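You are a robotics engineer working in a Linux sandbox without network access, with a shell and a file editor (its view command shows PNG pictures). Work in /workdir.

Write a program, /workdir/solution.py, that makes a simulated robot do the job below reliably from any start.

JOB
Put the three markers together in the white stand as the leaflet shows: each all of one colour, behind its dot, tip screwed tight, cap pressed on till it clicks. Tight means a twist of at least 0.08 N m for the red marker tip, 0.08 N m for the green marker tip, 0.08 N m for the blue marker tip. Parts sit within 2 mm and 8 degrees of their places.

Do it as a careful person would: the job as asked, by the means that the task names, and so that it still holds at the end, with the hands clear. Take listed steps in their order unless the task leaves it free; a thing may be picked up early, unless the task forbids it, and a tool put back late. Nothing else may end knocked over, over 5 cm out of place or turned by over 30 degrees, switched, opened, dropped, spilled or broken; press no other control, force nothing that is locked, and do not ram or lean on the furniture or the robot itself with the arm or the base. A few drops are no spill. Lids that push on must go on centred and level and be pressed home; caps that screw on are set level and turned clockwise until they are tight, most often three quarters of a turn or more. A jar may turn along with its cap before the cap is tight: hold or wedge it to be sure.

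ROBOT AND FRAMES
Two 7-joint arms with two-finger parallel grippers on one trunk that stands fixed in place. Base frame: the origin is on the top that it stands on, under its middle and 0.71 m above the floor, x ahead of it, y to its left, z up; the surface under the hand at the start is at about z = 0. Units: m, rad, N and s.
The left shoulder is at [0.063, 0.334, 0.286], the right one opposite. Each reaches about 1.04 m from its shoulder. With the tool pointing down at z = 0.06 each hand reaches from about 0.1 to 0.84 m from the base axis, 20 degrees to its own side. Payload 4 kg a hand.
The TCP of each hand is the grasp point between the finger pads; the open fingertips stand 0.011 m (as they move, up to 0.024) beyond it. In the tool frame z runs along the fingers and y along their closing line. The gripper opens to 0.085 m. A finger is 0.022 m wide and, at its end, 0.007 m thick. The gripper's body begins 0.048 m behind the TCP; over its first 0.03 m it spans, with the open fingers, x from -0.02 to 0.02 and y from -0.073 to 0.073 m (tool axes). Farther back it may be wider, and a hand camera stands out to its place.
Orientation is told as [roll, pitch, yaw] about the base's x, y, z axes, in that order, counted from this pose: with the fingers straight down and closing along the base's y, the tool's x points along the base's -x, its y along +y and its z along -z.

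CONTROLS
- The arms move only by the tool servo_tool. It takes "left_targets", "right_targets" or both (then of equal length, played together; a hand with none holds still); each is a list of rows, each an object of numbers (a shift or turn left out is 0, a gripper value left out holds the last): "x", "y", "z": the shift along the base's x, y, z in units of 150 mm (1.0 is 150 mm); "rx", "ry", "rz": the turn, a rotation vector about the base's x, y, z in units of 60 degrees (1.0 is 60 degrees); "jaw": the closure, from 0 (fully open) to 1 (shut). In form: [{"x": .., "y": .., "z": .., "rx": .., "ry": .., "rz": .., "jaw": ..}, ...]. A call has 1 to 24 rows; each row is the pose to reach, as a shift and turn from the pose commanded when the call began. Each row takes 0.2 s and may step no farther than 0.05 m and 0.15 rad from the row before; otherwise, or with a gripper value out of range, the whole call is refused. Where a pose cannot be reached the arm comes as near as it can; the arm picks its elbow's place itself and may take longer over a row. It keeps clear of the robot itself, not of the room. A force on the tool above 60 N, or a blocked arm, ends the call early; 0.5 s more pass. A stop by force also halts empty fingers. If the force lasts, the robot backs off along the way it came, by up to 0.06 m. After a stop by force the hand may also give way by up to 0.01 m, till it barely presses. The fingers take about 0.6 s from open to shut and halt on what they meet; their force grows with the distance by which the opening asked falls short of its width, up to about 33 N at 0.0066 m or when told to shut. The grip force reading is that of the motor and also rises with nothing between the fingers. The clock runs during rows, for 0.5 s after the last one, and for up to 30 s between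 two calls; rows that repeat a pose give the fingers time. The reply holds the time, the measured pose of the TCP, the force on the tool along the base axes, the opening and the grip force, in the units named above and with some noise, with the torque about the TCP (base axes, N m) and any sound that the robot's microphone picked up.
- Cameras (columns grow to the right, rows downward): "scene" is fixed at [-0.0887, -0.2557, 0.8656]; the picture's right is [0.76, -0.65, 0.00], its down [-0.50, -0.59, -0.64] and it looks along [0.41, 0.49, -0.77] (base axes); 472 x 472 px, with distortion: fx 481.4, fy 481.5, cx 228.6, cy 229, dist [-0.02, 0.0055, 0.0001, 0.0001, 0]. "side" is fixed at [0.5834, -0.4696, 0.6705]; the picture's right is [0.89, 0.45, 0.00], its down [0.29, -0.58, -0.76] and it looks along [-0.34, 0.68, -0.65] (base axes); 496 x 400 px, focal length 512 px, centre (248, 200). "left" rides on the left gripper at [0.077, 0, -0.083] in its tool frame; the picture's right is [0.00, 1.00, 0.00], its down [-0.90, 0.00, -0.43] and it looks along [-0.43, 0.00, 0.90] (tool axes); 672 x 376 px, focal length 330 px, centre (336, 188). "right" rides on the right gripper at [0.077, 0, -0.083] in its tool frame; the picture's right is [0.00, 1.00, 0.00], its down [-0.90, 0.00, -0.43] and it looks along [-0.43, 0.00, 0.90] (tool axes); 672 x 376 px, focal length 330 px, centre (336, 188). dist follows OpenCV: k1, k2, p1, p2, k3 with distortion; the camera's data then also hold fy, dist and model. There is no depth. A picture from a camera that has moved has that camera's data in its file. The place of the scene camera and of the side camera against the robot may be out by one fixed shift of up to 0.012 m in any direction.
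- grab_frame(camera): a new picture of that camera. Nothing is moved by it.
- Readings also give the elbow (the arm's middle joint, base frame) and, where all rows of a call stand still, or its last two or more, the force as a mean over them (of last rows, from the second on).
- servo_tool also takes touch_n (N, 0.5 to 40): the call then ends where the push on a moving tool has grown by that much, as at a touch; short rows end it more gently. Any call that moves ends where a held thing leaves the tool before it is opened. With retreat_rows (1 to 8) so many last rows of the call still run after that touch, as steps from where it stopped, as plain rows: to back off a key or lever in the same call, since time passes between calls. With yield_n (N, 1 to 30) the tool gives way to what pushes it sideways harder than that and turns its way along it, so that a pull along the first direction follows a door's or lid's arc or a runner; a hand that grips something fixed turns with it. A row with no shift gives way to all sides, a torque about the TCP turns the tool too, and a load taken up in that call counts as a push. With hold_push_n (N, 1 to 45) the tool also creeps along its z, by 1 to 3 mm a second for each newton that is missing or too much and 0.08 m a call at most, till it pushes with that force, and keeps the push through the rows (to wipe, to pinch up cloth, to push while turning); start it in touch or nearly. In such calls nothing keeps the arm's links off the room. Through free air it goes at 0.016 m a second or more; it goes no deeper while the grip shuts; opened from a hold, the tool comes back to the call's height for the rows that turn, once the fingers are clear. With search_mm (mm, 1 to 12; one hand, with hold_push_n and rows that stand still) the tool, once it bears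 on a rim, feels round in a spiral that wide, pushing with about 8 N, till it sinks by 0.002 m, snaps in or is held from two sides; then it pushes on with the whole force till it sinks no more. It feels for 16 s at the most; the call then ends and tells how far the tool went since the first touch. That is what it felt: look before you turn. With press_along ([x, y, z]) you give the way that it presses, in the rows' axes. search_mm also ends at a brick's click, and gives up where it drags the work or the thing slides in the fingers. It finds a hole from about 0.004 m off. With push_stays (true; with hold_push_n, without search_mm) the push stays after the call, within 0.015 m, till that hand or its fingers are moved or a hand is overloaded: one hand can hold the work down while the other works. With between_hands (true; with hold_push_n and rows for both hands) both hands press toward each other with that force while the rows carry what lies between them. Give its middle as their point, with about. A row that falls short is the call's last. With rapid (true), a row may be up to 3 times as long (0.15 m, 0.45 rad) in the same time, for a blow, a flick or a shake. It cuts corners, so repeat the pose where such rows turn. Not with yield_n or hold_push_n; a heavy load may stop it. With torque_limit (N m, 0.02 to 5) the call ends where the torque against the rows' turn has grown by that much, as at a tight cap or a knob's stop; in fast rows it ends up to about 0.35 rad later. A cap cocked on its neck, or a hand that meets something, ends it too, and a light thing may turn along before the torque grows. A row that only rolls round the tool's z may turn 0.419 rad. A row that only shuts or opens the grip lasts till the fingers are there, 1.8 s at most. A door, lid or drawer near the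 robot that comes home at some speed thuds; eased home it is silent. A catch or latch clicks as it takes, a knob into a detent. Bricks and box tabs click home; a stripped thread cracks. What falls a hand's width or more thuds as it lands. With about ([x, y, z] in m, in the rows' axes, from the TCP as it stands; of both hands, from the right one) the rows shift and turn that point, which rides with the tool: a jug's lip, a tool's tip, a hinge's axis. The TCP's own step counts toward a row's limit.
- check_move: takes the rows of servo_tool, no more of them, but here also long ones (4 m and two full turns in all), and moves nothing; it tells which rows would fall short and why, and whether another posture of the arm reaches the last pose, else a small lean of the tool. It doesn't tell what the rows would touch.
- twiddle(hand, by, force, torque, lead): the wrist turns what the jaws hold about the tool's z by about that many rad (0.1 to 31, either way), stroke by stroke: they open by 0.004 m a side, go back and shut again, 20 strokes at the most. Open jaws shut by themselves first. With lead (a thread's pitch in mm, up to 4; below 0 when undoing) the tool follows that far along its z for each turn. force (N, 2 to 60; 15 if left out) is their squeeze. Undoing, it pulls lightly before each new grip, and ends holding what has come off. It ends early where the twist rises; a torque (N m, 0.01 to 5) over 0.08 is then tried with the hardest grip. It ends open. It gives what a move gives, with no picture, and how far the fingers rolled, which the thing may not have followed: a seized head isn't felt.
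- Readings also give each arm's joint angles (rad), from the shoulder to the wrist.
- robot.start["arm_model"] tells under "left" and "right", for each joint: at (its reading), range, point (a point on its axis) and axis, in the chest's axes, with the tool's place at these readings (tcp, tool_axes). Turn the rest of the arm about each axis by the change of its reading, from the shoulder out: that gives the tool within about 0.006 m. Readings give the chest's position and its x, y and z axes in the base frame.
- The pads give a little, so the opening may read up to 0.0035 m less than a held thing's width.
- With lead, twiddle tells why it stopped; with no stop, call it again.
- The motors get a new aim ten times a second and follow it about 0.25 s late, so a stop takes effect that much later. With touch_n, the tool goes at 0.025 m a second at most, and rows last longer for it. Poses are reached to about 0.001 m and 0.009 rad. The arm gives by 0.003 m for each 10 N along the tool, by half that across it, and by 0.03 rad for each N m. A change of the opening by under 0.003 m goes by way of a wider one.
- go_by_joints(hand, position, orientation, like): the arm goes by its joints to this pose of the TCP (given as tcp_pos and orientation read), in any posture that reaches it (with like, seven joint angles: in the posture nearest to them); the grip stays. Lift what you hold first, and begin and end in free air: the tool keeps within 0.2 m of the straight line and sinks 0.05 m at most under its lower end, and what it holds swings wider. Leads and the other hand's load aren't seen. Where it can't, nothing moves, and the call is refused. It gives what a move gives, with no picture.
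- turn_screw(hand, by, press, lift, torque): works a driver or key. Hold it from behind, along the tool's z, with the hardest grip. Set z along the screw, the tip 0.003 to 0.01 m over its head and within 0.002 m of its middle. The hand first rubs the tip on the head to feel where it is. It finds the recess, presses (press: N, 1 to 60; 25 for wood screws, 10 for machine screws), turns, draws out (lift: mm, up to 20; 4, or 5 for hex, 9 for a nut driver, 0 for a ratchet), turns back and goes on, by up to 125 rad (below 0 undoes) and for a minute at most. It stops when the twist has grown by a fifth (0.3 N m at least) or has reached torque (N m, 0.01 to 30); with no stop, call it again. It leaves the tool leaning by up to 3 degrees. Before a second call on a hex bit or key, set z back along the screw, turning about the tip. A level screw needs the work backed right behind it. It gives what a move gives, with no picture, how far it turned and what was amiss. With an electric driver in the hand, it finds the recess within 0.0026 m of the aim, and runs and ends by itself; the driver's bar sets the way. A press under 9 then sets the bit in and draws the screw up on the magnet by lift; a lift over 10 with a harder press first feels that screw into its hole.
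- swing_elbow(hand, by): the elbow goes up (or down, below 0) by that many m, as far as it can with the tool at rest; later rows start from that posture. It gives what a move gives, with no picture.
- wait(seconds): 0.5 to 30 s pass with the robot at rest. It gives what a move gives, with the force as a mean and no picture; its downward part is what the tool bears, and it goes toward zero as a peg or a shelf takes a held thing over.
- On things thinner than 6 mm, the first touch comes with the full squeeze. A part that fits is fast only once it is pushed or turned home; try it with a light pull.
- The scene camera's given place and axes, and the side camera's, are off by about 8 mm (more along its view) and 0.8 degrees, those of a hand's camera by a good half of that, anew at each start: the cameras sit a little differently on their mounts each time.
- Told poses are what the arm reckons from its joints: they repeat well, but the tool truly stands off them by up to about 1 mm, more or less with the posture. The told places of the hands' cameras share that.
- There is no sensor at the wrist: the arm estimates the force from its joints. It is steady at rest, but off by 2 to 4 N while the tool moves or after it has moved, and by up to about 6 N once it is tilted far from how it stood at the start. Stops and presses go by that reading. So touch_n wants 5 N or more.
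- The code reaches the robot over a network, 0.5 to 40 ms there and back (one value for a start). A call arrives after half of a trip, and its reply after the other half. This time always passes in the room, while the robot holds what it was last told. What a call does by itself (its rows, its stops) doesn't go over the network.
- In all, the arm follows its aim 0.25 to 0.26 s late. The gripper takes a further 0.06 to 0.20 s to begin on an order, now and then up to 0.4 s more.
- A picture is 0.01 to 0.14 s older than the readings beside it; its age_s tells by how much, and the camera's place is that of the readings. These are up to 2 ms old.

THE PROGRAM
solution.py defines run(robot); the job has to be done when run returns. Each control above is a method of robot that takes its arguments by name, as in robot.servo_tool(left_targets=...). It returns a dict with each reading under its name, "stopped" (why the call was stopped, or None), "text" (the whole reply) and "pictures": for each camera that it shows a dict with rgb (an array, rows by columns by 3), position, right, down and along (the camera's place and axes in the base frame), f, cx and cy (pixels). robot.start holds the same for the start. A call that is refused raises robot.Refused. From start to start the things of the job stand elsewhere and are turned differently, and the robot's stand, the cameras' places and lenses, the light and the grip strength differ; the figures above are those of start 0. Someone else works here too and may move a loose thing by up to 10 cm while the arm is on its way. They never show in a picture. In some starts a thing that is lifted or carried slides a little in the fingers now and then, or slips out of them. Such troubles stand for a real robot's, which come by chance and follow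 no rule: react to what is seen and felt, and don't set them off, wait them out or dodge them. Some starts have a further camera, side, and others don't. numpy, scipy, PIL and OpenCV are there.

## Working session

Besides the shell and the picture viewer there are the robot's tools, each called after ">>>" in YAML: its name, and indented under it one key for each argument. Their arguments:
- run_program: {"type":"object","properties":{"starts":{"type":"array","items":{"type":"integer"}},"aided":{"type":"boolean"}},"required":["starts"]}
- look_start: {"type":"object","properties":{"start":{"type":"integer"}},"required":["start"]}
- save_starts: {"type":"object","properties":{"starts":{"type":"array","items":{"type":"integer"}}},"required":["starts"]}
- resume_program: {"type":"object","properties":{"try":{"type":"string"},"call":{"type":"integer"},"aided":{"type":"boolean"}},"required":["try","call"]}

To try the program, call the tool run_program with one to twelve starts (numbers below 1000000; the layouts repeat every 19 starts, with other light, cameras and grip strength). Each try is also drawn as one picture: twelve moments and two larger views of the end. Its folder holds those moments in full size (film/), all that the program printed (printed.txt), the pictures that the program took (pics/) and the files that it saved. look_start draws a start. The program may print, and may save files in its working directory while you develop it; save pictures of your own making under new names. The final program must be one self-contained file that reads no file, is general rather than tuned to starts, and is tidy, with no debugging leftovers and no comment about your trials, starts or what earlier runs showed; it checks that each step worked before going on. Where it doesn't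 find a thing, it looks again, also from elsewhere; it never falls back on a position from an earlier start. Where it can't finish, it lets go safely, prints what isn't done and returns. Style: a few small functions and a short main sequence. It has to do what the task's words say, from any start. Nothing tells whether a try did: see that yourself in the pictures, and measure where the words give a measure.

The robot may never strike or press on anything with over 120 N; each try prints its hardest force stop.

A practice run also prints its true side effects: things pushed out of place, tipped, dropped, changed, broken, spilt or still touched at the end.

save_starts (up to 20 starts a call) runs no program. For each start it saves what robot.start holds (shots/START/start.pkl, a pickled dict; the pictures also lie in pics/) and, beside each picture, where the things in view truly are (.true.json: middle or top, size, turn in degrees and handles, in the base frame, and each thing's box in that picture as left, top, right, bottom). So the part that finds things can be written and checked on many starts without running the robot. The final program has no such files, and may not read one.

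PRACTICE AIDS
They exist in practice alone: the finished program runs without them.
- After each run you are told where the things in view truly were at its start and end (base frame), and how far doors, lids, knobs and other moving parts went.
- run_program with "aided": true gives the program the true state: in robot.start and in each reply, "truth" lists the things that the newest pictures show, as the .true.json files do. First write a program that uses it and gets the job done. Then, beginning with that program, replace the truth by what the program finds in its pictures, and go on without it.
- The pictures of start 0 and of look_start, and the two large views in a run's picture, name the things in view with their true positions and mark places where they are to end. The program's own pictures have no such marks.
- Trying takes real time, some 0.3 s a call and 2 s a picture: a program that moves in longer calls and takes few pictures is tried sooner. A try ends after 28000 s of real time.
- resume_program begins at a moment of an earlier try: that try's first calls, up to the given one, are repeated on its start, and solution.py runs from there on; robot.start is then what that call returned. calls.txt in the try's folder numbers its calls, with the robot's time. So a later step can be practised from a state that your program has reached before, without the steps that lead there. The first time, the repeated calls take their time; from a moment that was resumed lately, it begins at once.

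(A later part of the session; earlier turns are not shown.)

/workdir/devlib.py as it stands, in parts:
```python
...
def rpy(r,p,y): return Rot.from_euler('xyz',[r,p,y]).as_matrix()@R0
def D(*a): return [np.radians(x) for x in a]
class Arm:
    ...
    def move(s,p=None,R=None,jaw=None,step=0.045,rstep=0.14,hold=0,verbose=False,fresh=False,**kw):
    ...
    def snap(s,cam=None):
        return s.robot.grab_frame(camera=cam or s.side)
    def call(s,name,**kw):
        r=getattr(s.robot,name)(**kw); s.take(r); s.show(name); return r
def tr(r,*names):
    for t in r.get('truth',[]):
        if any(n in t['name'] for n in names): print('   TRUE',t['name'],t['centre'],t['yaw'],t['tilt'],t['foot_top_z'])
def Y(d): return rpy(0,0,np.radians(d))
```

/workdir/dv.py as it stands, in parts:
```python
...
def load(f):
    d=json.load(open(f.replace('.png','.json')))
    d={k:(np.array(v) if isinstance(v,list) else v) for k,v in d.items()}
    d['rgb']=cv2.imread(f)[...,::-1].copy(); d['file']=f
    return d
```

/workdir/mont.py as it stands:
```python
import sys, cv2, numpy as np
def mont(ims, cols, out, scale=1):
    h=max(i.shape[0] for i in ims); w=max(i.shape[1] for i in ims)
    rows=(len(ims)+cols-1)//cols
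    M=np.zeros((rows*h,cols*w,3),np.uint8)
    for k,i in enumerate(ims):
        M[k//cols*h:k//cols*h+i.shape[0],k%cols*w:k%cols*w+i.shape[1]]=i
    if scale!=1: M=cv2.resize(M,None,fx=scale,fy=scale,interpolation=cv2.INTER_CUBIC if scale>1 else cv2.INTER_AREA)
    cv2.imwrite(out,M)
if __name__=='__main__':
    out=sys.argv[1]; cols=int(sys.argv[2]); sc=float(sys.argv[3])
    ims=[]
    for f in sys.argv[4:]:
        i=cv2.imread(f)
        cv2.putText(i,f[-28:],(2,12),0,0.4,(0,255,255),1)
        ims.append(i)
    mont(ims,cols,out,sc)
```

View /workdir/tmp/a.png

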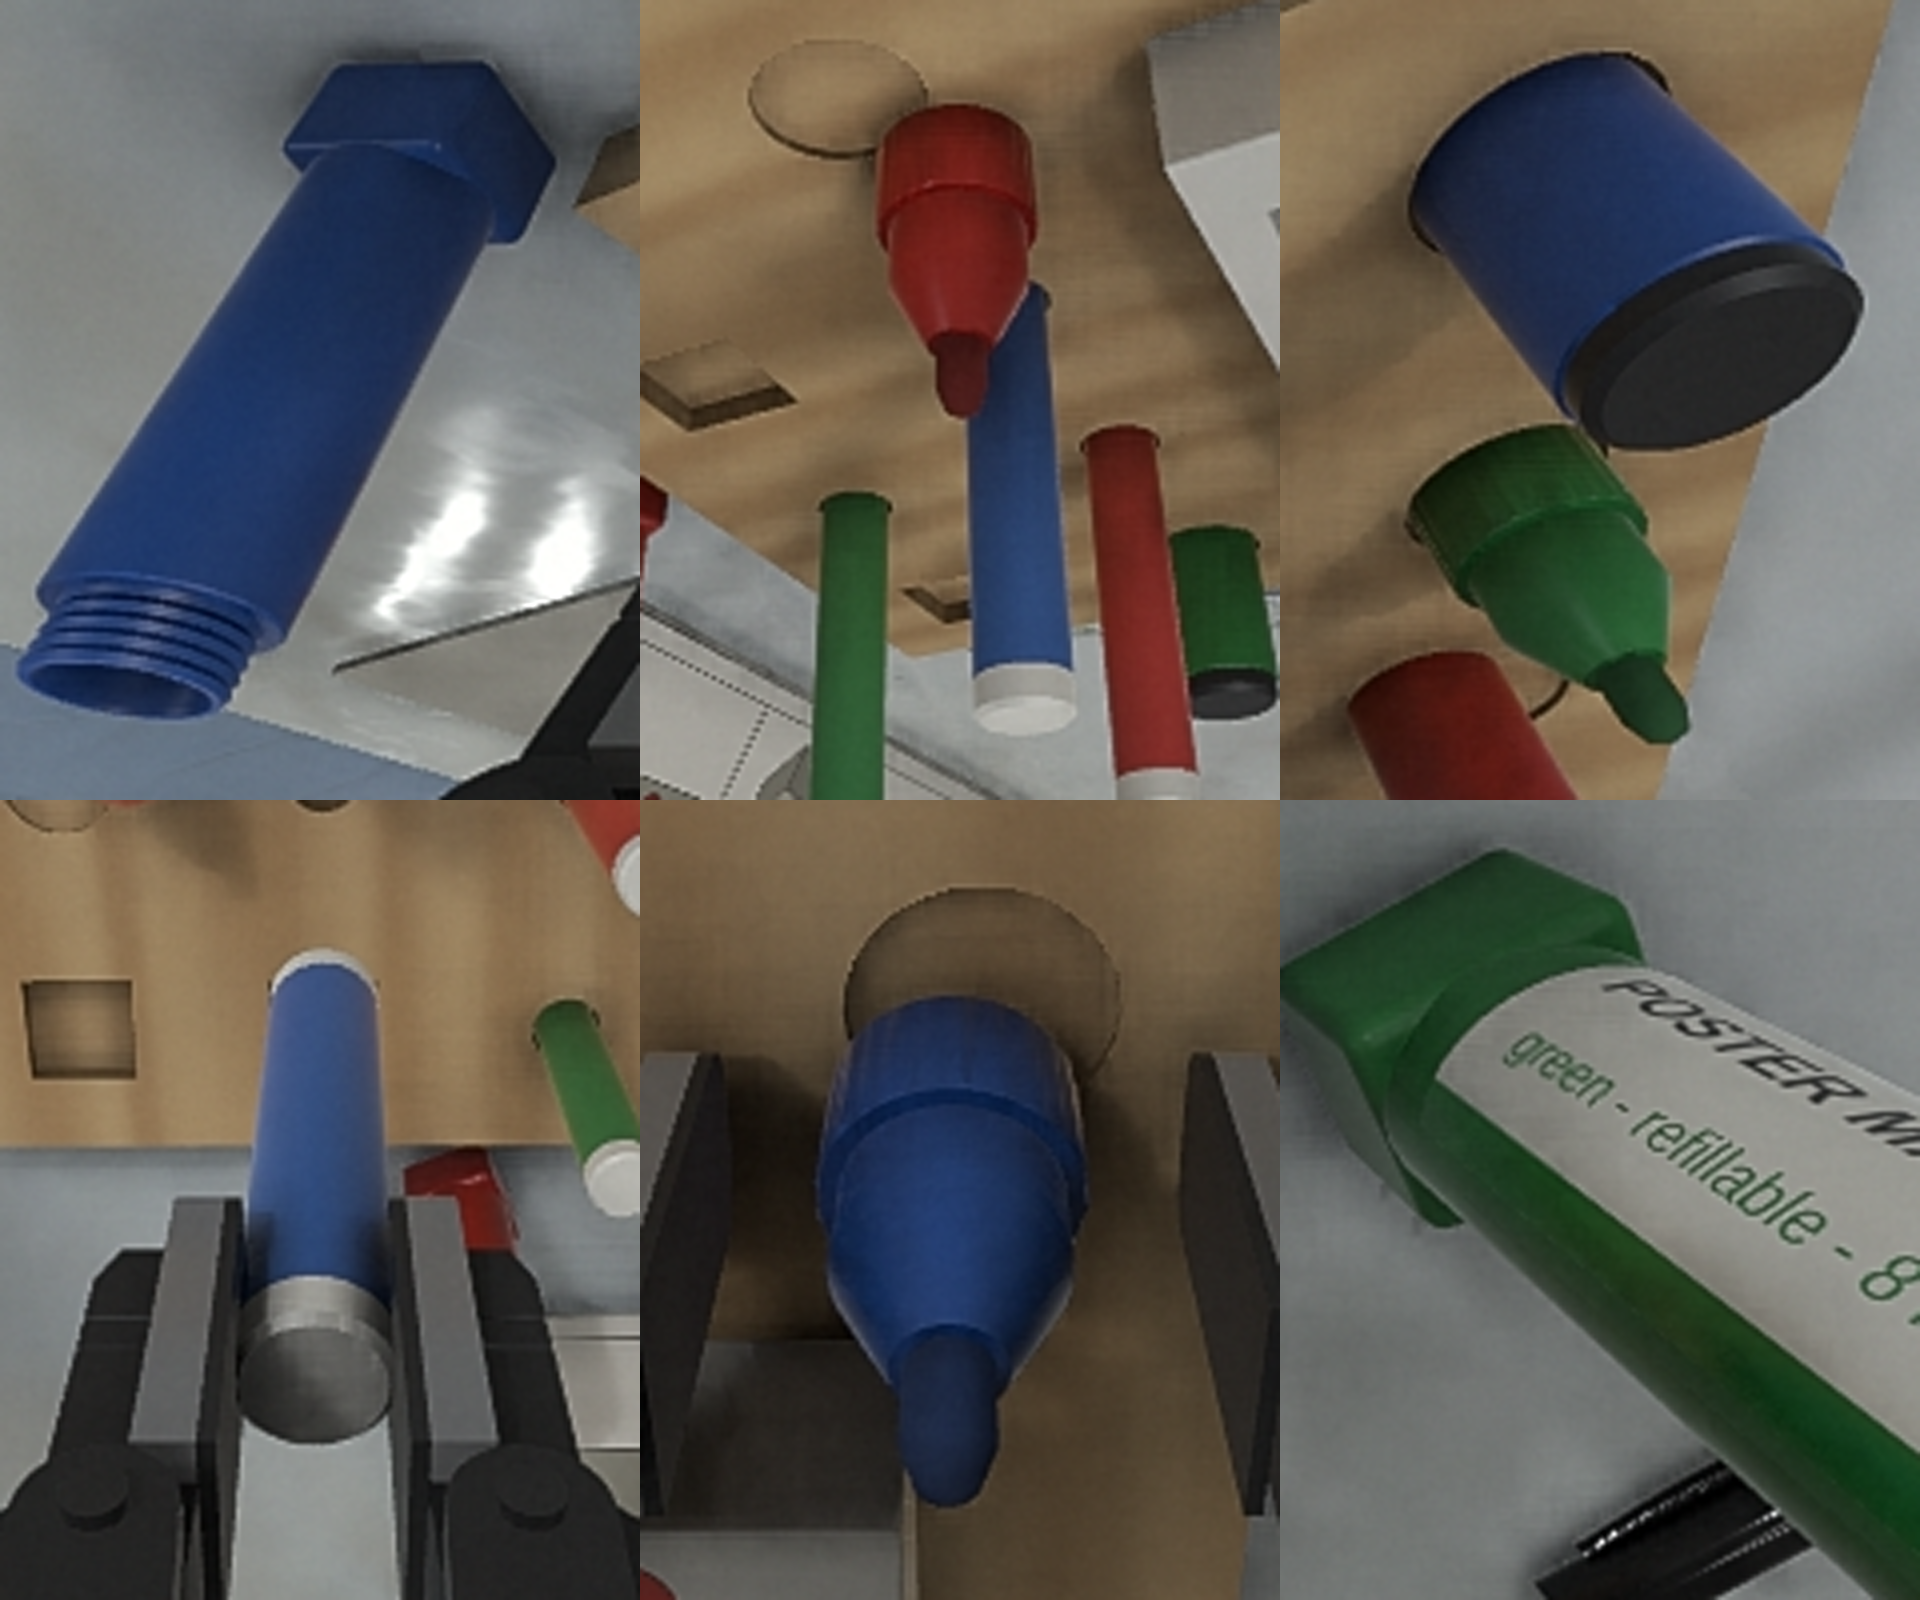

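```bash
cd /workdir; cat > exp.py <<'E'
def run(robot):
    A=Arm(robot,'right') if 'right_tcp_pos' in robot.start else None
    sx,sy=0.305,0.002
    A.move([sx,sy,0.138],Y(176)); A.move([sx,sy,0.138],Y(176),fresh=True)
    for tq in (0.08,0.12,0.16,0.2,0.25,0.35,0.6):
        t=time.time()
        A.call('twiddle',hand='right',by=1.0,force=15,lead=2.0,torque=tq); print(tq,time.time()-t); tr(A.snap(),'blue marker tip','blue marker barrel','r stand')
    A.move(A.mp+[0,0,0.1],A.mR,fresh=True)
    print(A.r['text'])
    rows=[dict(x=1.0,rz=1.0),dict(x=1.0,rz=3.0),dict(x=1.0,rz=5.0),dict(x=4.0,rz=1.0)]
    t=time.time(); r=robot.check_move(right_targets=rows); print(r,time.time()-t)
    rows=[dict(x=0.2,rz=0.3)]
    t=time.time(); r=robot.check_move(right_targets=rows); print(r,time.time()-t)
    rows=[dict(x=-1.7,z=-1)]
    t=time.time(); r=robot.check_move(right_targets=rows); print(r,time.time()-t)
    A.move([0.35,-0.2,0.3],Y(-90))
    L=Arm(robot,'left')
    L.move([0.35,0.3,0.35],Y(-90))
    L.move([0.35,0.1,0.42],rpy(*D(0,-64.5,-90))); print(L.r['text'])
    for jaw in (0,0.4,0.7):
        A.move(jaw=jaw); L.snap()
    A.move([0.35,-0.2,0.3],Y(0),jaw=0)
    for jaw in (0,0.4,0.7):
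        A.move(jaw=jaw); L.snap()
E
cat devlib.py exp.py > solution.py; cat runs/004_start0/calls.txt | tail -8
```

```text
58 58.4 s twiddle
59 58.4 s grab_frame
60 77.0 s twiddle
61 77.0 s grab_frame
62 132.5 s twiddle
63 132.5 s grab_frame
64 133.4 s servo_tool
65 133.5 s grab_frame
```

>>> resume_program:
  try: "004_start0"
  call: 64
  aided: true

```text
start 0: the program ran to its end; ended at 232 s after 36 calls; force stops 0; side effects: none; picture: runs/006_start0/film.png
truly, at the start (base frame, m): marker stand middle [0.299, 0.06, 0.029], turned -90.0 degrees; red marker barrel middle [0.503, 0.067, 0.049], turned 114.0 degrees; red ink cartridge middle [0.377, 0.092, 0.049], turned -90.0 degrees; green marker barrel middle [0.204, 0.234, 0.049], turned -57.0 degrees; green ink cartridge middle [0.445, 0.092, 0.049], turned -90.0 degrees; blue marker barrel middle [0.497, -0.086, 0.049], turned 155.0 degrees; blue ink cartridge middle [0.377, 0.028, 0.049], turned -90.0 degrees; red marker tip middle [0.366, -0.016, 0.04], turned 75.0 degrees; red marker cap middle [0.236, 0.082, 0.037], turned 61.0 degrees; green marker tip middle [0.225, 0.028, 0.038], turned -90.0 degrees; green marker cap middle [0.377, 0.156, 0.035], turned -90.0 degrees; blue marker tip middle [0.236, 0.153, 0.04], turned 46.0 degrees; blue marker cap middle [0.225, -0.036, 0.035], turned -90.0 degrees; marker leaflet middle [0.64, 0.27, 0.133], turned -89.0 degrees; long grey twin marker cap middle [0.363, 0.377, 0.012], turned -88.0 degrees; blue gel pen cap middle [0.35, 0.365, 0.009], turned -89.0 degrees
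truly, at the end (base frame, m): marker stand middle [0.299, 0.06, 0.029], turned -90.0 degrees; red marker barrel middle [0.503, 0.067, 0.049], turned 114.0 degrees; red ink cartridge middle [0.377, 0.092, 0.049], turned -90.0 degrees; green marker barrel middle [0.204, 0.234, 0.049], turned -57.0 degrees; green ink cartridge middle [0.445, 0.092, 0.049], turned -90.0 degrees; blue marker barrel middle [0.305, 0.002, 0.073], turned 178.0 degrees; blue ink cartridge middle [0.305, 0.002, 0.088], turned -92.0 degrees; red marker tip middle [0.366, -0.016, 0.04], turned 75.0 degrees; red marker cap middle [0.236, 0.082, 0.037], turned 61.0 degrees; green marker tip middle [0.225, 0.028, 0.038], turned -90.0 degrees; green marker cap middle [0.377, 0.156, 0.035], turned -90.0 degrees; blue marker tip middle [0.305, 0.002, 0.136], turned -136.0 degrees; blue marker cap middle [0.225, -0.036, 0.035], turned -90.0 degrees; phone stand middle [0.452, -0.173, 0.037], turned -114.0 degrees; scribble pad middle [0.275, -0.235, 0.005], turned -94.0 degrees; marker work board middle [0.335, 0.06, 0.008], turned -90.0 degrees
95 0.1 stop None 
      >> right hand out of reach, approached as far as the arm can: row 12 (row 12: joint 6, 7 at its end (1 is at the shoulder); short by 0.009 m and 0.122 rad)
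 220.2 left pos [0.3497, 0.3004, 0.3508] err [-0.3  0.4  0.8] ori [0.003, 0.0, -1.573] F [-1.3, 0.1, 0.0] T [0.12, -0.34, -0.19] w 0.0853 0.0 stop None 
 222.6 left pos [0.3501, 0.1, 0.4205] err [0.1 0.  0.5] ori [0.001, -1.125, -1.573] F [-3.5, 2.1, -0.4] T [0.02, -0.44, 0.58] w 0.0853 0.1 stop None 
time_s: 222.6
left_tcp_pos: [0.3501, 0.1, 0.4205]
left_orientation: [0.001, -1.125, -1.573]
left_wrist_force: [-3.5, 2.1, -0.4]
left_ft_torque: [0.02, -0.44, 0.58]
left_grip_width: 0.0853
left_gripper_force: 0.1
left_joint angles: [1.585, -0.25, 1.567, 2.061, -0.944, 1.25, -1.189]
left_elbow: [0.0731, 0.427, 0.695]
right_tcp_pos: [0.333, -0.1248, 0.2756]
right_orientation: [0.007, 0.0, -0.632]
right_wrist_force: [-0.4, 1.4, -0.1]
right_ft_torque: [-0.25, -0.17, 0.05]
right_grip_width: 0.0395
right_gripper_force: 0.0
right_joint angles: [1.464, 1.171, 2.279, 1.866, -0.915, 2.049, -3.058]
right_elbow: [0.1168, 0.056, 0.4449]
left joints allow a turn about the tool's z of: [6.283, -1.92]
chest position: [0.0001, -0.0002, 0.2858]
chest axes: [[1.0, 0.0, 0.0], [0.0, 1.0, 0.0], [0.0, 0.0, 1.0]]
 223.9 right pos [0.333, -0.1248, 0.2756] err [-17.   75.2 -24.4] ori [0.007, 0.002, -0.632] F [-0.6, 2.1, -0.5] T [-0.31, -0.22, 0.13] w 0.0848 0.1 stop None [-0.45, 1.79, -0.48]
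 224.9 right pos [0.333, -0.1248, 0.2755] err [-17.   75.2 -24.5] ori [0.007, 0.002, -0.632] F [-0.6, 1.6, -0.4] T [-0.18, -0.24, 0.13] w 0.0515 0.1 stop None [-0.7, 1.76, -0.36]
 226.1 right pos [0.3331, -0.1248, 0.2755] err [-16.9  75.2 -24.5] ori [0.007, 0.002, -0.632] F [-0.8, 0.7, -0.4] T [-0.06, -0.28, 0.12] w 0.0255 0.1 stop None [-0.6, 1.12, -0.35]
 229.0 right pos [0.3332, -0.1247, 0.2754] err [-16.8  75.3 -24.6] ori [0.001, 0.0, 0.941] F [-0.6, 0.4, 0.4] T [-0.04, -0.14, -0.04] w 0.0853 0.1 stop None 
 229.8 right pos [0.3332, -0.1247, 0.2754] err [-16.8  75.3 -24.6] ori [0.0, 0.0, 0.937] F [-0.2, -0.1, 1.0] T [0.05, -0.03, 0.04] w 0.0853 0.2 stop None [-0.3, 0.15, 1.07]
 230.9 right pos [0.3332, -0.1247, 0.2753] err [-16.8  75.3 -24.7] ori [0.0, 0.0, 0.937] F [-0.4, 0.5, 0.1] T [-0.03, -0.1, 0.12] w 0.0512 0.1 stop None [-0.43, 0.4, 0.43]
 232.1 right pos [0.3332, -0.1247, 0.2753] err [-16.8  75.3 -24.7] ori [0.0, 0.0, 0.937] F [-0.3, 0.1, -0.1] T [0.04, -0.08, 0.13] w 0.0253 0.1 stop None [-0.21, 0.14, -0.06]
```

```bash
cd /workdir; R=$(ls -d runs/* | tail -1); cat $R/printed.txt | grep -v "^left_\|^chest" | cut -c1-420; ls $R/pics/*left.png
```

```text
 134.4 right pos [0.305, 0.0018, 0.1376] err [ 0.  -0.2 -0.4] ori [0.0, -0.003, 3.077] F [0.3, 0.8, 1.2] T [-0.1, 0.02, -0.01] w 0.0387 0.1 stop None 
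 135.1 right pos [0.3055, 0.0023, 0.1377] err [ 0.5  0.3 -0.3] ori [0.0, -0.004, 3.068] F [0.0, 0.5, -0.8] T [-0.04, -0.1, 0.03] w 0.0387 0.1 stop None 
twiddle 146.7 right pos [0.3053, 0.0021, 0.1376] err [ 0.3  0.1 -0.4] ori [0.0, 0.002, 2.986] F [0.9, 1.4, -0.2] T [-0.24, -0.02, 0.09] w 0.0387 0.0 stop the twist at the wrist rose to the torque asked for [1.05, 1.5, -0.64]
      >> fingers rolled: 0.035
      >> strokes: 2
      >> stopped: the twist at the wrist rose to the torque asked for
0.08 21.15600275993347
   TRUE marker stand [0.299, 0.06, 0.029] -90.0 0 [0.016, 0.042]
   TRUE blue marker barrel [0.305, 0.002, 0.073] 180.0 0 [0.024, 0.121]
   TRUE blue marker tip [0.305, 0.002, 0.136] -134.0 0 [0.112, 0.161]
twiddle 158.1 right pos [0.305, 0.002, 0.1376] err [ 0.   0.  -0.4] ori [0.0, 0.0, 2.836] F [0.4, 0.8, -1.3] T [-0.13, 0.02, 0.17] w 0.0393 0.1 stop the twist at the wrist rose to the torque asked for [0.36, 0.77, -1.37]
      >> fingers rolled: 0.035
      >> strokes: 2
      >> stopped: the twist at the wrist rose to the torque asked for
0.12 21.25184202194214
   TRUE marker stand [0.299, 0.06, 0.029] -90.0 0 [0.016, 0.042]
   TRUE blue marker barrel [0.305, 0.002, 0.073] 179.0 0 [0.024, 0.121]
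   TRUE blue marker tip [0.305, 0.002, 0.136] -135.0 0 [0.112, 0.161]
twiddle 170.0 right pos [0.3049, 0.0023, 0.1375] err [-0.1  0.3 -0.5] ori [-0.002, -0.002, 2.609] F [-0.9, 1.4, 1.2] T [-0.13, -0.38, 0.19] w 0.0395 0.0 stop the twist at the wrist rose to the torque asked for [-0.67, 1.33, 1.32]
      >> fingers rolled: 0.14
      >> strokes: 2
      >> stopped: the twist at the wrist rose to the torque asked for
0.16 22.819724798202515
   TRUE marker stand [0.299, 0.06, 0.029] -90.0 0 [0.016, 0.042]
   TRUE blue marker barrel [0.305, 0.002, 0.073] -180.0 0 [0.024, 0.121]
   TRUE blue marker tip [0.305, 0.002, 0.136] -134.0 0 [0.112, 0.161]
twiddle 181.5 right pos [0.3047, 0.0022, 0.1374] err [-0.3  0.2 -0.6] ori [-0.002, -0.003, 2.458] F [-0.7, 2.3, -0.5] T [-0.22, -0.13, 0.09] w 0.0387 0.1 stop the twist at the wrist rose to the torque asked for [-0.65, 2.25, -0.7]
      >> fingers rolled: 0.035
      >> strokes: 2
      >> stopped: the twist at the wrist rose to the torque asked for
0.2 20.30030632019043
   TRUE marker stand [0.299, 0.06, 0.029] -90.0 0 [0.016, 0.042]
   TRUE blue marker barrel [0.305, 0.002, 0.073] 179.0 0 [0.024, 0.121]
   TRUE blue marker tip [0.305, 0.002, 0.136] -135.0 0 [0.112, 0.161]
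twiddle 194.2 right pos [0.3049, 0.0018, 0.1372] err [-0.1 -0.2 -0.8] ori [-0.002, -0.004, 2.077] F [0.1, 0.8, 0.6] T [-0.16, -0.13, 0.08] w 0.0395 0.0 stop the twist at the wrist rose to the torque asked for [0.19, 0.74, 0.63]
      >> fingers rolled: 0.14
      >> strokes: 2
      >> stopped: the twist at the wrist rose to the torque asked for
0.25 24.009631872177124
   TRUE marker stand [0.299, 0.06, 0.029] -90.0 0 [0.016, 0.042]
   TRUE blue marker barrel [0.305, 0.002, 0.073] 178.0 0 [0.024, 0.121]
   TRUE blue marker tip [0.305, 0.002, 0.136] -136.0 0 [0.112, 0.161]
twiddle 206.1 right pos [0.3052, 0.0014, 0.1372] err [ 0.2 -0.6 -0.8] ori [-0.002, 0.0, 1.88] F [-1.1, 1.6, 0.0] T [-0.27, -0.33, 0.11] w 0.038 0.1 stop the twist at the wrist rose to the torque asked for [-1.01, 1.79, -0.46]
      >> fingers rolled: 0.14
      >> strokes: 2
      >> stopped: the twist at the wrist rose to the torque asked for
0.35 21.368589162826538
   TRUE marker stand [0.299, 0.06, 0.029] -90.0 0 [0.016, 0.042]
   TRUE blue marker barrel [0.305, 0.002, 0.073] -179.0 0 [0.024, 0.121]
   TRUE blue marker tip [0.305, 0.002, 0.136] -133.0 0 [0.112, 0.161]
twiddle 213.1 right pos [0.3047, 0.0013, 0.1372] err [-0.3 -0.7 -0.8] ori [0.002, -0.004, 0.886] F [0.1, 0.6, -0.4] T [-0.02, -0.13, 0.12] w 0.0395 0.1 stop None [0.07, 0.84, -0.19]
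      >> fingers rolled: 0.995
      >> strokes: 1
0.6 14.592236518859863
   TRUE marker stand [0.299, 0.06, 0.029] -90.0 0 [0.016, 0.042]
   TRUE blue marker barrel [0.305, 0.002, 0.073] 178.0 0 [0.024, 0.121]
   TRUE blue marker tip [0.305, 0.002, 0.136] -136.0 0 [0.112, 0.161]
 214.3 right pos [0.3053, 0.0013, 0.2376] err [0.6 0.  0.4] ori [0.003, -0.007, 0.887] F [-0.2, 1.7, -0.3] T [-0.17, -0.2, -0.01] w 0.0395 0.1 stop None 
time_s: 214.3
right_tcp_pos: [0.3053, 0.0013, 0.2376]
right_orientation: [0.003, -0.007, 0.887]
right_wrist_force: [-0.2, 1.7, -0.3]
right_ft_torque: [-0.17, -0.2, -0.01]
right_grip_width: 0.0395
right_gripper_force: 0.1
right_joint angles: [1.539, 0.379, 0.843, 1.742, -0.311, 1.152, -2.862]
right_elbow: [0.0719, -0.1699, 0.6751]
right joints allow a turn about the tool's z of: [1.047, -6.283]
{'stopped': None, 'text': 'right hand would fall short: row 4 (row 4: joint 4 at its end (1 is at the shoulder); short by 0.241 m and 2.234 rad; no clear posture reaches the last pose from here)', 'right hand would fall short': 'row 4 (row 4: joint 4 at its end (1 is at the shoulder); short by 0.241 m and 2.234 rad; no clear posture reaches the last pose from here)', 'truth': [{'name': 'marker stand', 'centre': [0.29
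{'stopped': None, 'text': 'every row is in reach', 'every row is in reach': '', 'truth': [{'name': 'marker stand', 'centre': [0.299, 0.06, 0.029], 'size': [0.176, 0.06, 0.026], 'yaw': -90.0, 'tilt': 0, 'foot_top_z': [0.016, 0.042]}, {'name': 'red marker barrel', 'centre': [0.503, 0.067, 0.049], 'size': [0.026, 0.026, 0.097], 'yaw': 114.0, 'tilt': 0, 'foot_top_z': [0.0, 0.097]}, {'name': 'red ink cartridge', 'centre':
{'stopped': None, 'text': "right hand would fall short: row 1 (row 1: the arm would meet the robot's body; short by 0.012 m and 0.0 rad; no clear posture reaches the last pose from here)", 'right hand would fall short': "row 1 (row 1: the arm would meet the robot's body; short by 0.012 m and 0.0 rad; no clear posture reaches the last pose from here)", 'truth': [{'name': 'marker stand', 'centre': [0.299, 0.06, 0.029],
 217.3 right pos [0.333, -0.1246, 0.2755] err [-17.   75.4 -24.5] ori [0.007, -0.002, -0.632] F [-0.9, 1.7, -0.3] T [-0.02, -0.19, 0.06] w 0.0395 0.1 stop None 
      >> right hand out of reach, approached as far as the arm can: row 12 (row 12: joint 6, 7 at its end (1 is at the shoulder); short by 0.009 m and 0.122 rad)
 220.2 left pos [0.3497, 0.3004, 0.3508] err [-0.3  0.4  0.8] ori [0.003, 0.0, -1.573] F [-1.3, 0.1, 0.0] T [0.12, -0.34, -0.19] w 0.0853 0.0 stop None 
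 222.6 left pos [0.3501, 0.1, 0.4205] err [0.1 0.  0.5] ori [0.001, -1.125, -1.573] F [-3.5, 2.1, -0.4] T [0.02, -0.44, 0.58] w 0.0853 0.1 stop None 
time_s: 222.6
right_tcp_pos: [0.333, -0.1248, 0.2756]
right_orientation: [0.007, 0.0, -0.632]
right_wrist_force: [-0.4, 1.4, -0.1]
right_ft_torque: [-0.25, -0.17, 0.05]
right_grip_width: 0.0395
right_gripper_force: 0.0
right_joint angles: [1.464, 1.171, 2.279, 1.866, -0.915, 2.049, -3.058]
right_elbow: [0.1168, 0.056, 0.4449]
left joints allow a turn about the tool's z of: [6.283, -1.92]
 223.9 right pos [0.333, -0.1248, 0.2756] err [-17.   75.2 -24.4] ori [0.007, 0.002, -0.632] F [-0.6, 2.1, -0.5] T [-0.31, -0.22, 0.13] w 0.0848 0.1 stop None [-0.45, 1.79, -0.48]
 224.9 right pos [0.333, -0.1248, 0.2755] err [-17.   75.2 -24.5] ori [0.007, 0.002, -0.632] F [-0.6, 1.6, -0.4] T [-0.18, -0.24, 0.13] w 0.0515 0.1 stop None [-0.7, 1.76, -0.36]
 226.1 right pos [0.3331, -0.1248, 0.2755] err [-16.9  75.2 -24.5] ori [0.007, 0.002, -0.632] F [-0.8, 0.7, -0.4] T [-0.06, -0.28, 0.12] w 0.0255 0.1 stop None [-0.6, 1.12, -0.35]
 229.0 right pos [0.3332, -0.1247, 0.2754] err [-16.8  75.3 -24.6] ori [0.001, 0.0, 0.941] F [-0.6, 0.4, 0.4] T [-0.04, -0.14, -0.04] w 0.0853 0.1 stop None 
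 229.8 right pos [0.3332, -0.1247, 0.2754] err [-16.8  75.3 -24.6] ori [0.0, 0.0, 0.937] F [-0.2, -0.1, 1.0] T [0.05, -0.03, 0.04] w 0.0853 0.2 stop None [-0.3, 0.15, 1.07]
 230.9 right pos [0.3332, -0.1247, 0.2753] err [-16.8  75.3 -24.7] ori [0.0, 0.0, 0.937] F [-0.4, 0.5, 0.1] T [-0.03, -0.1, 0.12] w 0.0512 0.1 stop None [-0.43, 0.4, 0.43]
 232.1 right pos [0.3332, -0.1247, 0.2753] err [-16.8  75.3 -24.7] ori [0.0, 0.0, 0.937] F [-0.3, 0.1, -0.1] T [0.04, -0.08, 0.13] w 0.0253 0.1 stop None [-0.21, 0.14, -0.06]
runs/006_start0/pics/109_left.png
runs/006_start0/pics/111_left.png
runs/006_start0/pics/113_left.png
runs/006_start0/pics/117_left.png
runs/006_start0/pics/119_left.png
runs/006_start0/pics/121_left.png
```

```bash
cd /workdir; python3 - <<'E'
import cv2
from mont import mont
P='runs/006_start0/pics/'
mont([cv2.rotate(cv2.imread(P+f'{n:03d}_left.png'),cv2.ROTATE_180) for n in (109,113,117,121)],2,'tmp/a.png',1.4)
E
```

```text
(no output)
```

View /workdir/tmp/a.png

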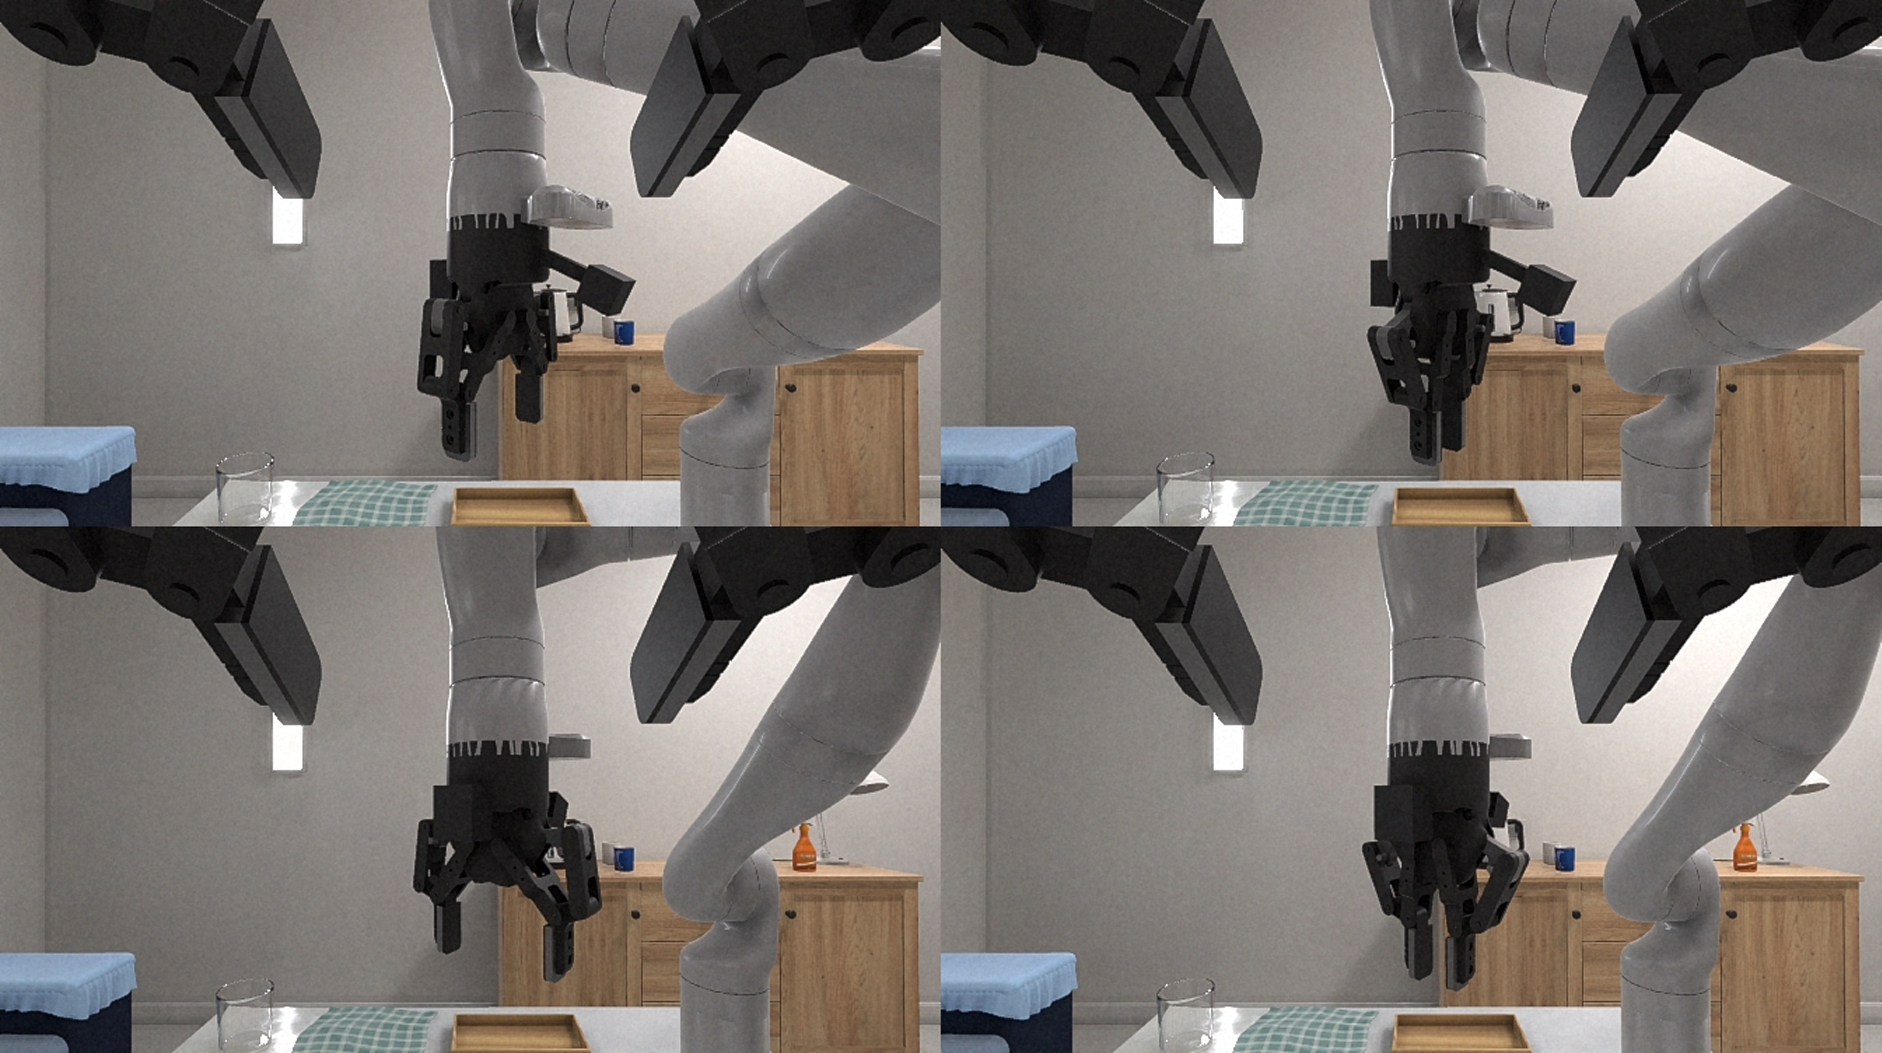

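```bash
cd /workdir; grep -o "}\]} [0-9.]*" runs/006_start0/printed.txt; python3 - <<'E'
import pickle, numpy as np
from devlib import rpy
np.set_printoptions(precision=4,suppress=True,linewidth=200)
for s in range(19):
    st=pickle.load(open(f'shots/{s}/start.pkl','rb'))
    for h in ('left','right'):
        p=st['pictures'][h]; R=rpy(*st[h+'_orientation'])
        print(s,h,p['rgb'].shape,p['f'],p['cx'],p['cy'],p.get('dist'),R.T@(p['position']-st[h+'_tcp_pos']),R.T@p['along'],st[h+'_joint angles'],st['arm_model'][h]['point'][1])
E
```

```text
0 left (376, 672, 3) 330.1 336.0 188.0 None [ 0.0776  0.0005 -0.0823] [-0.4307 -0.0009  0.9025] [0.634, 0.515, 1.222, 1.553, -0.487, 1.417, -2.52] [0.0632, 0.3343, 0.0]
0 right (376, 672, 3) 330.1 336.0 188.0 None [ 0.0763 -0.0001 -0.0835] [-0.4303 -0.0008  0.9027] [0.473, 0.206, -0.255, 1.473, 0.052, 1.47, 2.414] [0.0624, -0.3348, 0.0]
1 left (376, 672, 3) 330.1 336.0 188.0 None [ 0.0762 -0.0001 -0.0822] [-0.4294 -0.0007  0.9031] [0.436, 0.183, -0.274, 1.468, 0.049, 1.497, 2.433] [0.0623, 0.3349, 0.0]
1 right (376, 672, 3) 330.1 336.0 188.0 None [ 0.0775 -0.0001 -0.0834] [-0.4291 -0.001   0.9033] [-0.684, 0.567, -1.346, 1.524, 0.553, 1.489, 2.47] [0.0566, -0.3342, 0.0]
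2 left (376, 672, 3) 330.1 336.0 188.0 None [ 0.0775  0.     -0.0823] [-0.4322 -0.0012  0.9017] [-0.609, 0.36, -1.239, 1.693, 0.353, 1.342, 2.449] [0.0569, 0.3344, 0.0]
2 right (376, 672, 3) 330.1 336.0 188.0 None [ 0.0761  0.0002 -0.0834] [-0.4306 -0.0009  0.9025] [-0.37, 0.328, -1.054, 1.436, 0.283, 1.538, 2.473] [0.0581, -0.335, 0.0]
3 left (376, 672, 3) 330.1 336.0 188.0 None [ 0.0776  0.0004 -0.0823] [-0.4326 -0.0007  0.9016] [-0.154, 0.216, -0.593, 1.702, 0.127, 1.258, 2.672] [0.0592, 0.3353, 0.0]
3 right (376, 672, 3) 330.1 336.0 188.0 None [ 0.0765 -0.0004 -0.0835] [-0.4328 -0.0008  0.9015] [-0.012, 0.353, -0.686, 1.461, 0.223, 1.407, 2.459] [0.0599, -0.3354, 0.0]
4 left (376, 672, 3) 330.1 336.0 188.0 None [ 0.0774 -0.0004 -0.0825] [-0.4316 -0.0012  0.9021] [0.396, 0.428, 0.696, 1.536, -0.281, 1.279, -2.806] [0.0621, 0.335, 0.0]
4 right (376, 672, 3) 330.1 336.0 188.0 None [ 0.0763  0.0006 -0.0836] [-0.4305 -0.0007  0.9026] [0.347, 0.469, -0.387, 1.421, 0.178, 1.286, 2.395] [0.0618, -0.3351, 0.0]
5 left (376, 672, 3) 330.1 336.0 188.0 None [ 0.0772 -0.0003 -0.0821] [-0.4289 -0.0004  0.9034] [0.344, 0.642, -0.379, 1.014, 0.223, 1.522, 2.48] [0.0618, 0.3351, 0.0]
5 right (376, 672, 3) 330.1 336.0 188.0 None [ 0.0764  0.0006 -0.0835] [-0.429  -0.0006  0.9032] [0.686, 0.52, 1.401, 1.698, -0.524, 1.377, -2.34] [0.0634, -0.3342, 0.0]
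6 left (376, 672, 3) 330.1 336.0 188.0 None [ 0.0761 -0.0006 -0.0818] [-0.4313  0.001   0.9023] [-0.18, 0.22, -0.677, 1.515, 0.138, 1.454, 2.639] [0.059, 0.3353, 0.0]
6 right (376, 672, 3) 330.1 336.0 188.0 None [ 0.0778  0.0002 -0.0832] [-0.4319  0.0017  0.9019] [-0.038, 0.354, -0.675, 1.578, 0.229, 1.29, 2.473] [0.0598, -0.3354, 0.0]
7 left (376, 672, 3) 330.1 336.0 188.0 None [ 0.0776 -0.0003 -0.0824] [-0.4331 -0.0004  0.9013] [0.232, 0.391, -0.442, 1.452, 0.169, 1.333, 2.459] [0.0612, 0.3352, 0.0]
7 right (376, 672, 3) 330.1 336.0 188.0 None [ 0.0766  0.0004 -0.0835] [-0.433   0.0009  0.9014] [0.56, 0.524, 1.012, 1.454, -0.445, 1.407, -2.679] [0.0629, -0.3346, 0.0]
8 left (376, 672, 3) 330.1 336.0 188.0 None [ 0.0771  0.0004 -0.0824] [-0.4296 -0.0005  0.903 ] [-0.661, 0.48, -1.206, 1.522, 0.449, 1.449, 2.581] [0.0567, 0.3342, 0.0]
8 right (376, 672, 3) 330.1 336.0 188.0 None [ 0.0765 -0.0007 -0.0832] [-0.4309  0.0002  0.9024] [0.735, 0.26, 0.009, 1.395, -0.002, 1.489, 2.414] [0.0636, -0.334, 0.0]
9 left (376, 672, 3) 330.1 336.0 188.0 None [ 0.0776  0.0004 -0.0821] [-0.4302  0.0002  0.9027] [0.101, 0.33, -0.529, 1.454, 0.168, 1.403, 2.506] [0.0605, 0.3353, 0.0]
9 right (376, 672, 3) 330.1 336.0 188.0 None [ 0.0763 -0.0006 -0.0835] [-0.4288  0.0006  0.9034] [-0.651, 0.609, -1.297, 1.614, 0.595, 1.381, 2.421] [0.0567, -0.3343, 0.0]
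10 left (376, 672, 3) 330.1 336.0 188.0 None [ 0.0767 -0.0005 -0.082 ] [-0.4304 -0.0001  0.9026] [0.791, 0.611, 0.058, 0.805, -0.035, 1.726, 2.391] [0.0638, 0.3338, 0.0]
10 right (376, 672, 3) 330.1 336.0 188.0 None [ 0.0765  0.0005 -0.0834] [-0.4298  0.0019  0.903 ] [-0.321, 0.033, 0.195, 1.639, -0.007, 1.47, -2.623] [0.0583, -0.3351, 0.0]
11 left (376, 672, 3) 330.1 336.0 188.0 None [ 0.0764 -0.0003 -0.082 ] [-0.43   -0.      0.9028] [-0.035, 0.267, -0.571, 1.569, 0.148, 1.349, 2.59] [0.0598, 0.3354, 0.0]
11 right (376, 672, 3) 330.1 336.0 188.0 None [ 0.0773  0.0006 -0.0836] [-0.4289 -0.0012  0.9034] [-0.309, 0.339, -0.99, 1.485, 0.283, 1.47, 2.459] [0.0584, -0.3351, 0.0]
12 left (376, 672, 3) 330.1 336.0 188.0 None [ 0.0773  0.0001 -0.0822] [-0.4294 -0.0004  0.9031] [-0.157, 0.045, 0.223, 1.733, -0.009, 1.365, -2.759] [0.0592, 0.3353, 0.0]
12 right (376, 672, 3) 330.1 336.0 188.0 None [ 0.0763 -0.     -0.0834] [-0.4305 -0.0017  0.9025] [0.799, 0.339, 0.003, 1.321, -0.002, 1.48, 2.346] [0.0639, -0.3337, 0.0]
13 left (376, 672, 3) 330.1 336.0 188.0 None [ 0.0773  0.0007 -0.0824] [-0.4315  0.0004  0.9021] [0.529, 0.431, -0.152, 1.112, 0.063, 1.602, 2.477] [0.0627, 0.3346, 0.0]
13 right (376, 672, 3) 330.1 336.0 188.0 None [ 0.0763 -0.0008 -0.0831] [-0.4305  0.0014  0.9026] [0.424, 0.236, 1.007, 1.529, -0.199, 1.485, -2.553] [0.0622, -0.3349, 0.0]
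14 left (376, 672, 3) 330.1 336.0 188.0 None [ 0.076   0.     -0.0822] [-0.429   0.0024  0.9033] [0.599, 0.476, 1.107, 1.613, -0.436, 1.323, -2.569] [0.063, 0.3344, 0.0]
14 right (376, 672, 3) 330.1 336.0 188.0 None [ 0.0773  0.0002 -0.0836] [-0.4293  0.0011  0.9031] [0.365, 0.386, -0.291, 1.342, 0.108, 1.429, 2.491] [0.0619, -0.335, 0.0]
15 left (376, 672, 3) 330.1 336.0 188.0 None [ 0.0771 -0.0007 -0.0821] [-0.4306  0.0001  0.9025] [-0.705, 0.55, -1.269, 1.641, 0.536, 1.354, 2.501] [0.0565, 0.3341, 0.0]
15 right (376, 672, 3) 330.1 336.0 188.0 None [ 0.0766  0.001  -0.0834] [-0.4303  0.0004  0.9027] [0.155, 0.412, -0.536, 1.511, 0.215, 1.279, 2.424] [0.0608, -0.3353, 0.0]
16 left (376, 672, 3) 330.1 336.0 188.0 None [ 0.0762 -0.0001 -0.0822] [-0.4301  0.0005  0.9028] [-0.623, 0.363, -1.332, 1.503, 0.353, 1.55, 2.44] [0.0569, 0.3344, 0.0]
16 right (376, 672, 3) 330.1 336.0 188.0 None [ 0.0774  0.0003 -0.0832] [-0.4295 -0.      0.9031] [-0.442, 0.326, -1.098, 1.522, 0.291, 1.47, 2.478] [0.0577, -0.3349, 0.0]
17 left (376, 672, 3) 330.1 336.0 188.0 None [ 0.0775  0.0005 -0.082 ] [-0.4305 -0.0002  0.9025] [-0.115, 0.3, -0.691, 1.581, 0.192, 1.33, 2.539] [0.0594, 0.3353, 0.0]
17 right (376, 672, 3) 330.1 336.0 188.0 None [ 0.0763 -0.0001 -0.0833] [-0.4301  0.0011  0.9028] [-0.29, 0.534, -0.887, 1.494, 0.422, 1.312, 2.505] [0.0585, -0.3352, 0.0]
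18 left (376, 672, 3) 330.1 336.0 188.0 None [ 0.0762 -0.0002 -0.0824] [-0.4308  0.0006  0.9025] [0.18, 0.398, -0.476, 1.548, 0.19, 1.241, 2.456] [0.061, 0.3353, 0.0]
18 right (376, 672, 3) 330.1 336.0 188.0 None [ 0.0775  0.0007 -0.0838] [-0.4293 -0.0002  0.9032] [-0.314, 0.267, -0.869, 1.578, 0.206, 1.391, 2.567] [0.0583, -0.3351, 0.0]
```

```bash
cd /workdir; python3 mont.py tmp/a.png 4 0.7 shots/{0,1,2,3,4,5,6,7,8,9,10,11,12,13,14,15,16,17,18}/pics/000_left.png
```

```text
(no output)
```

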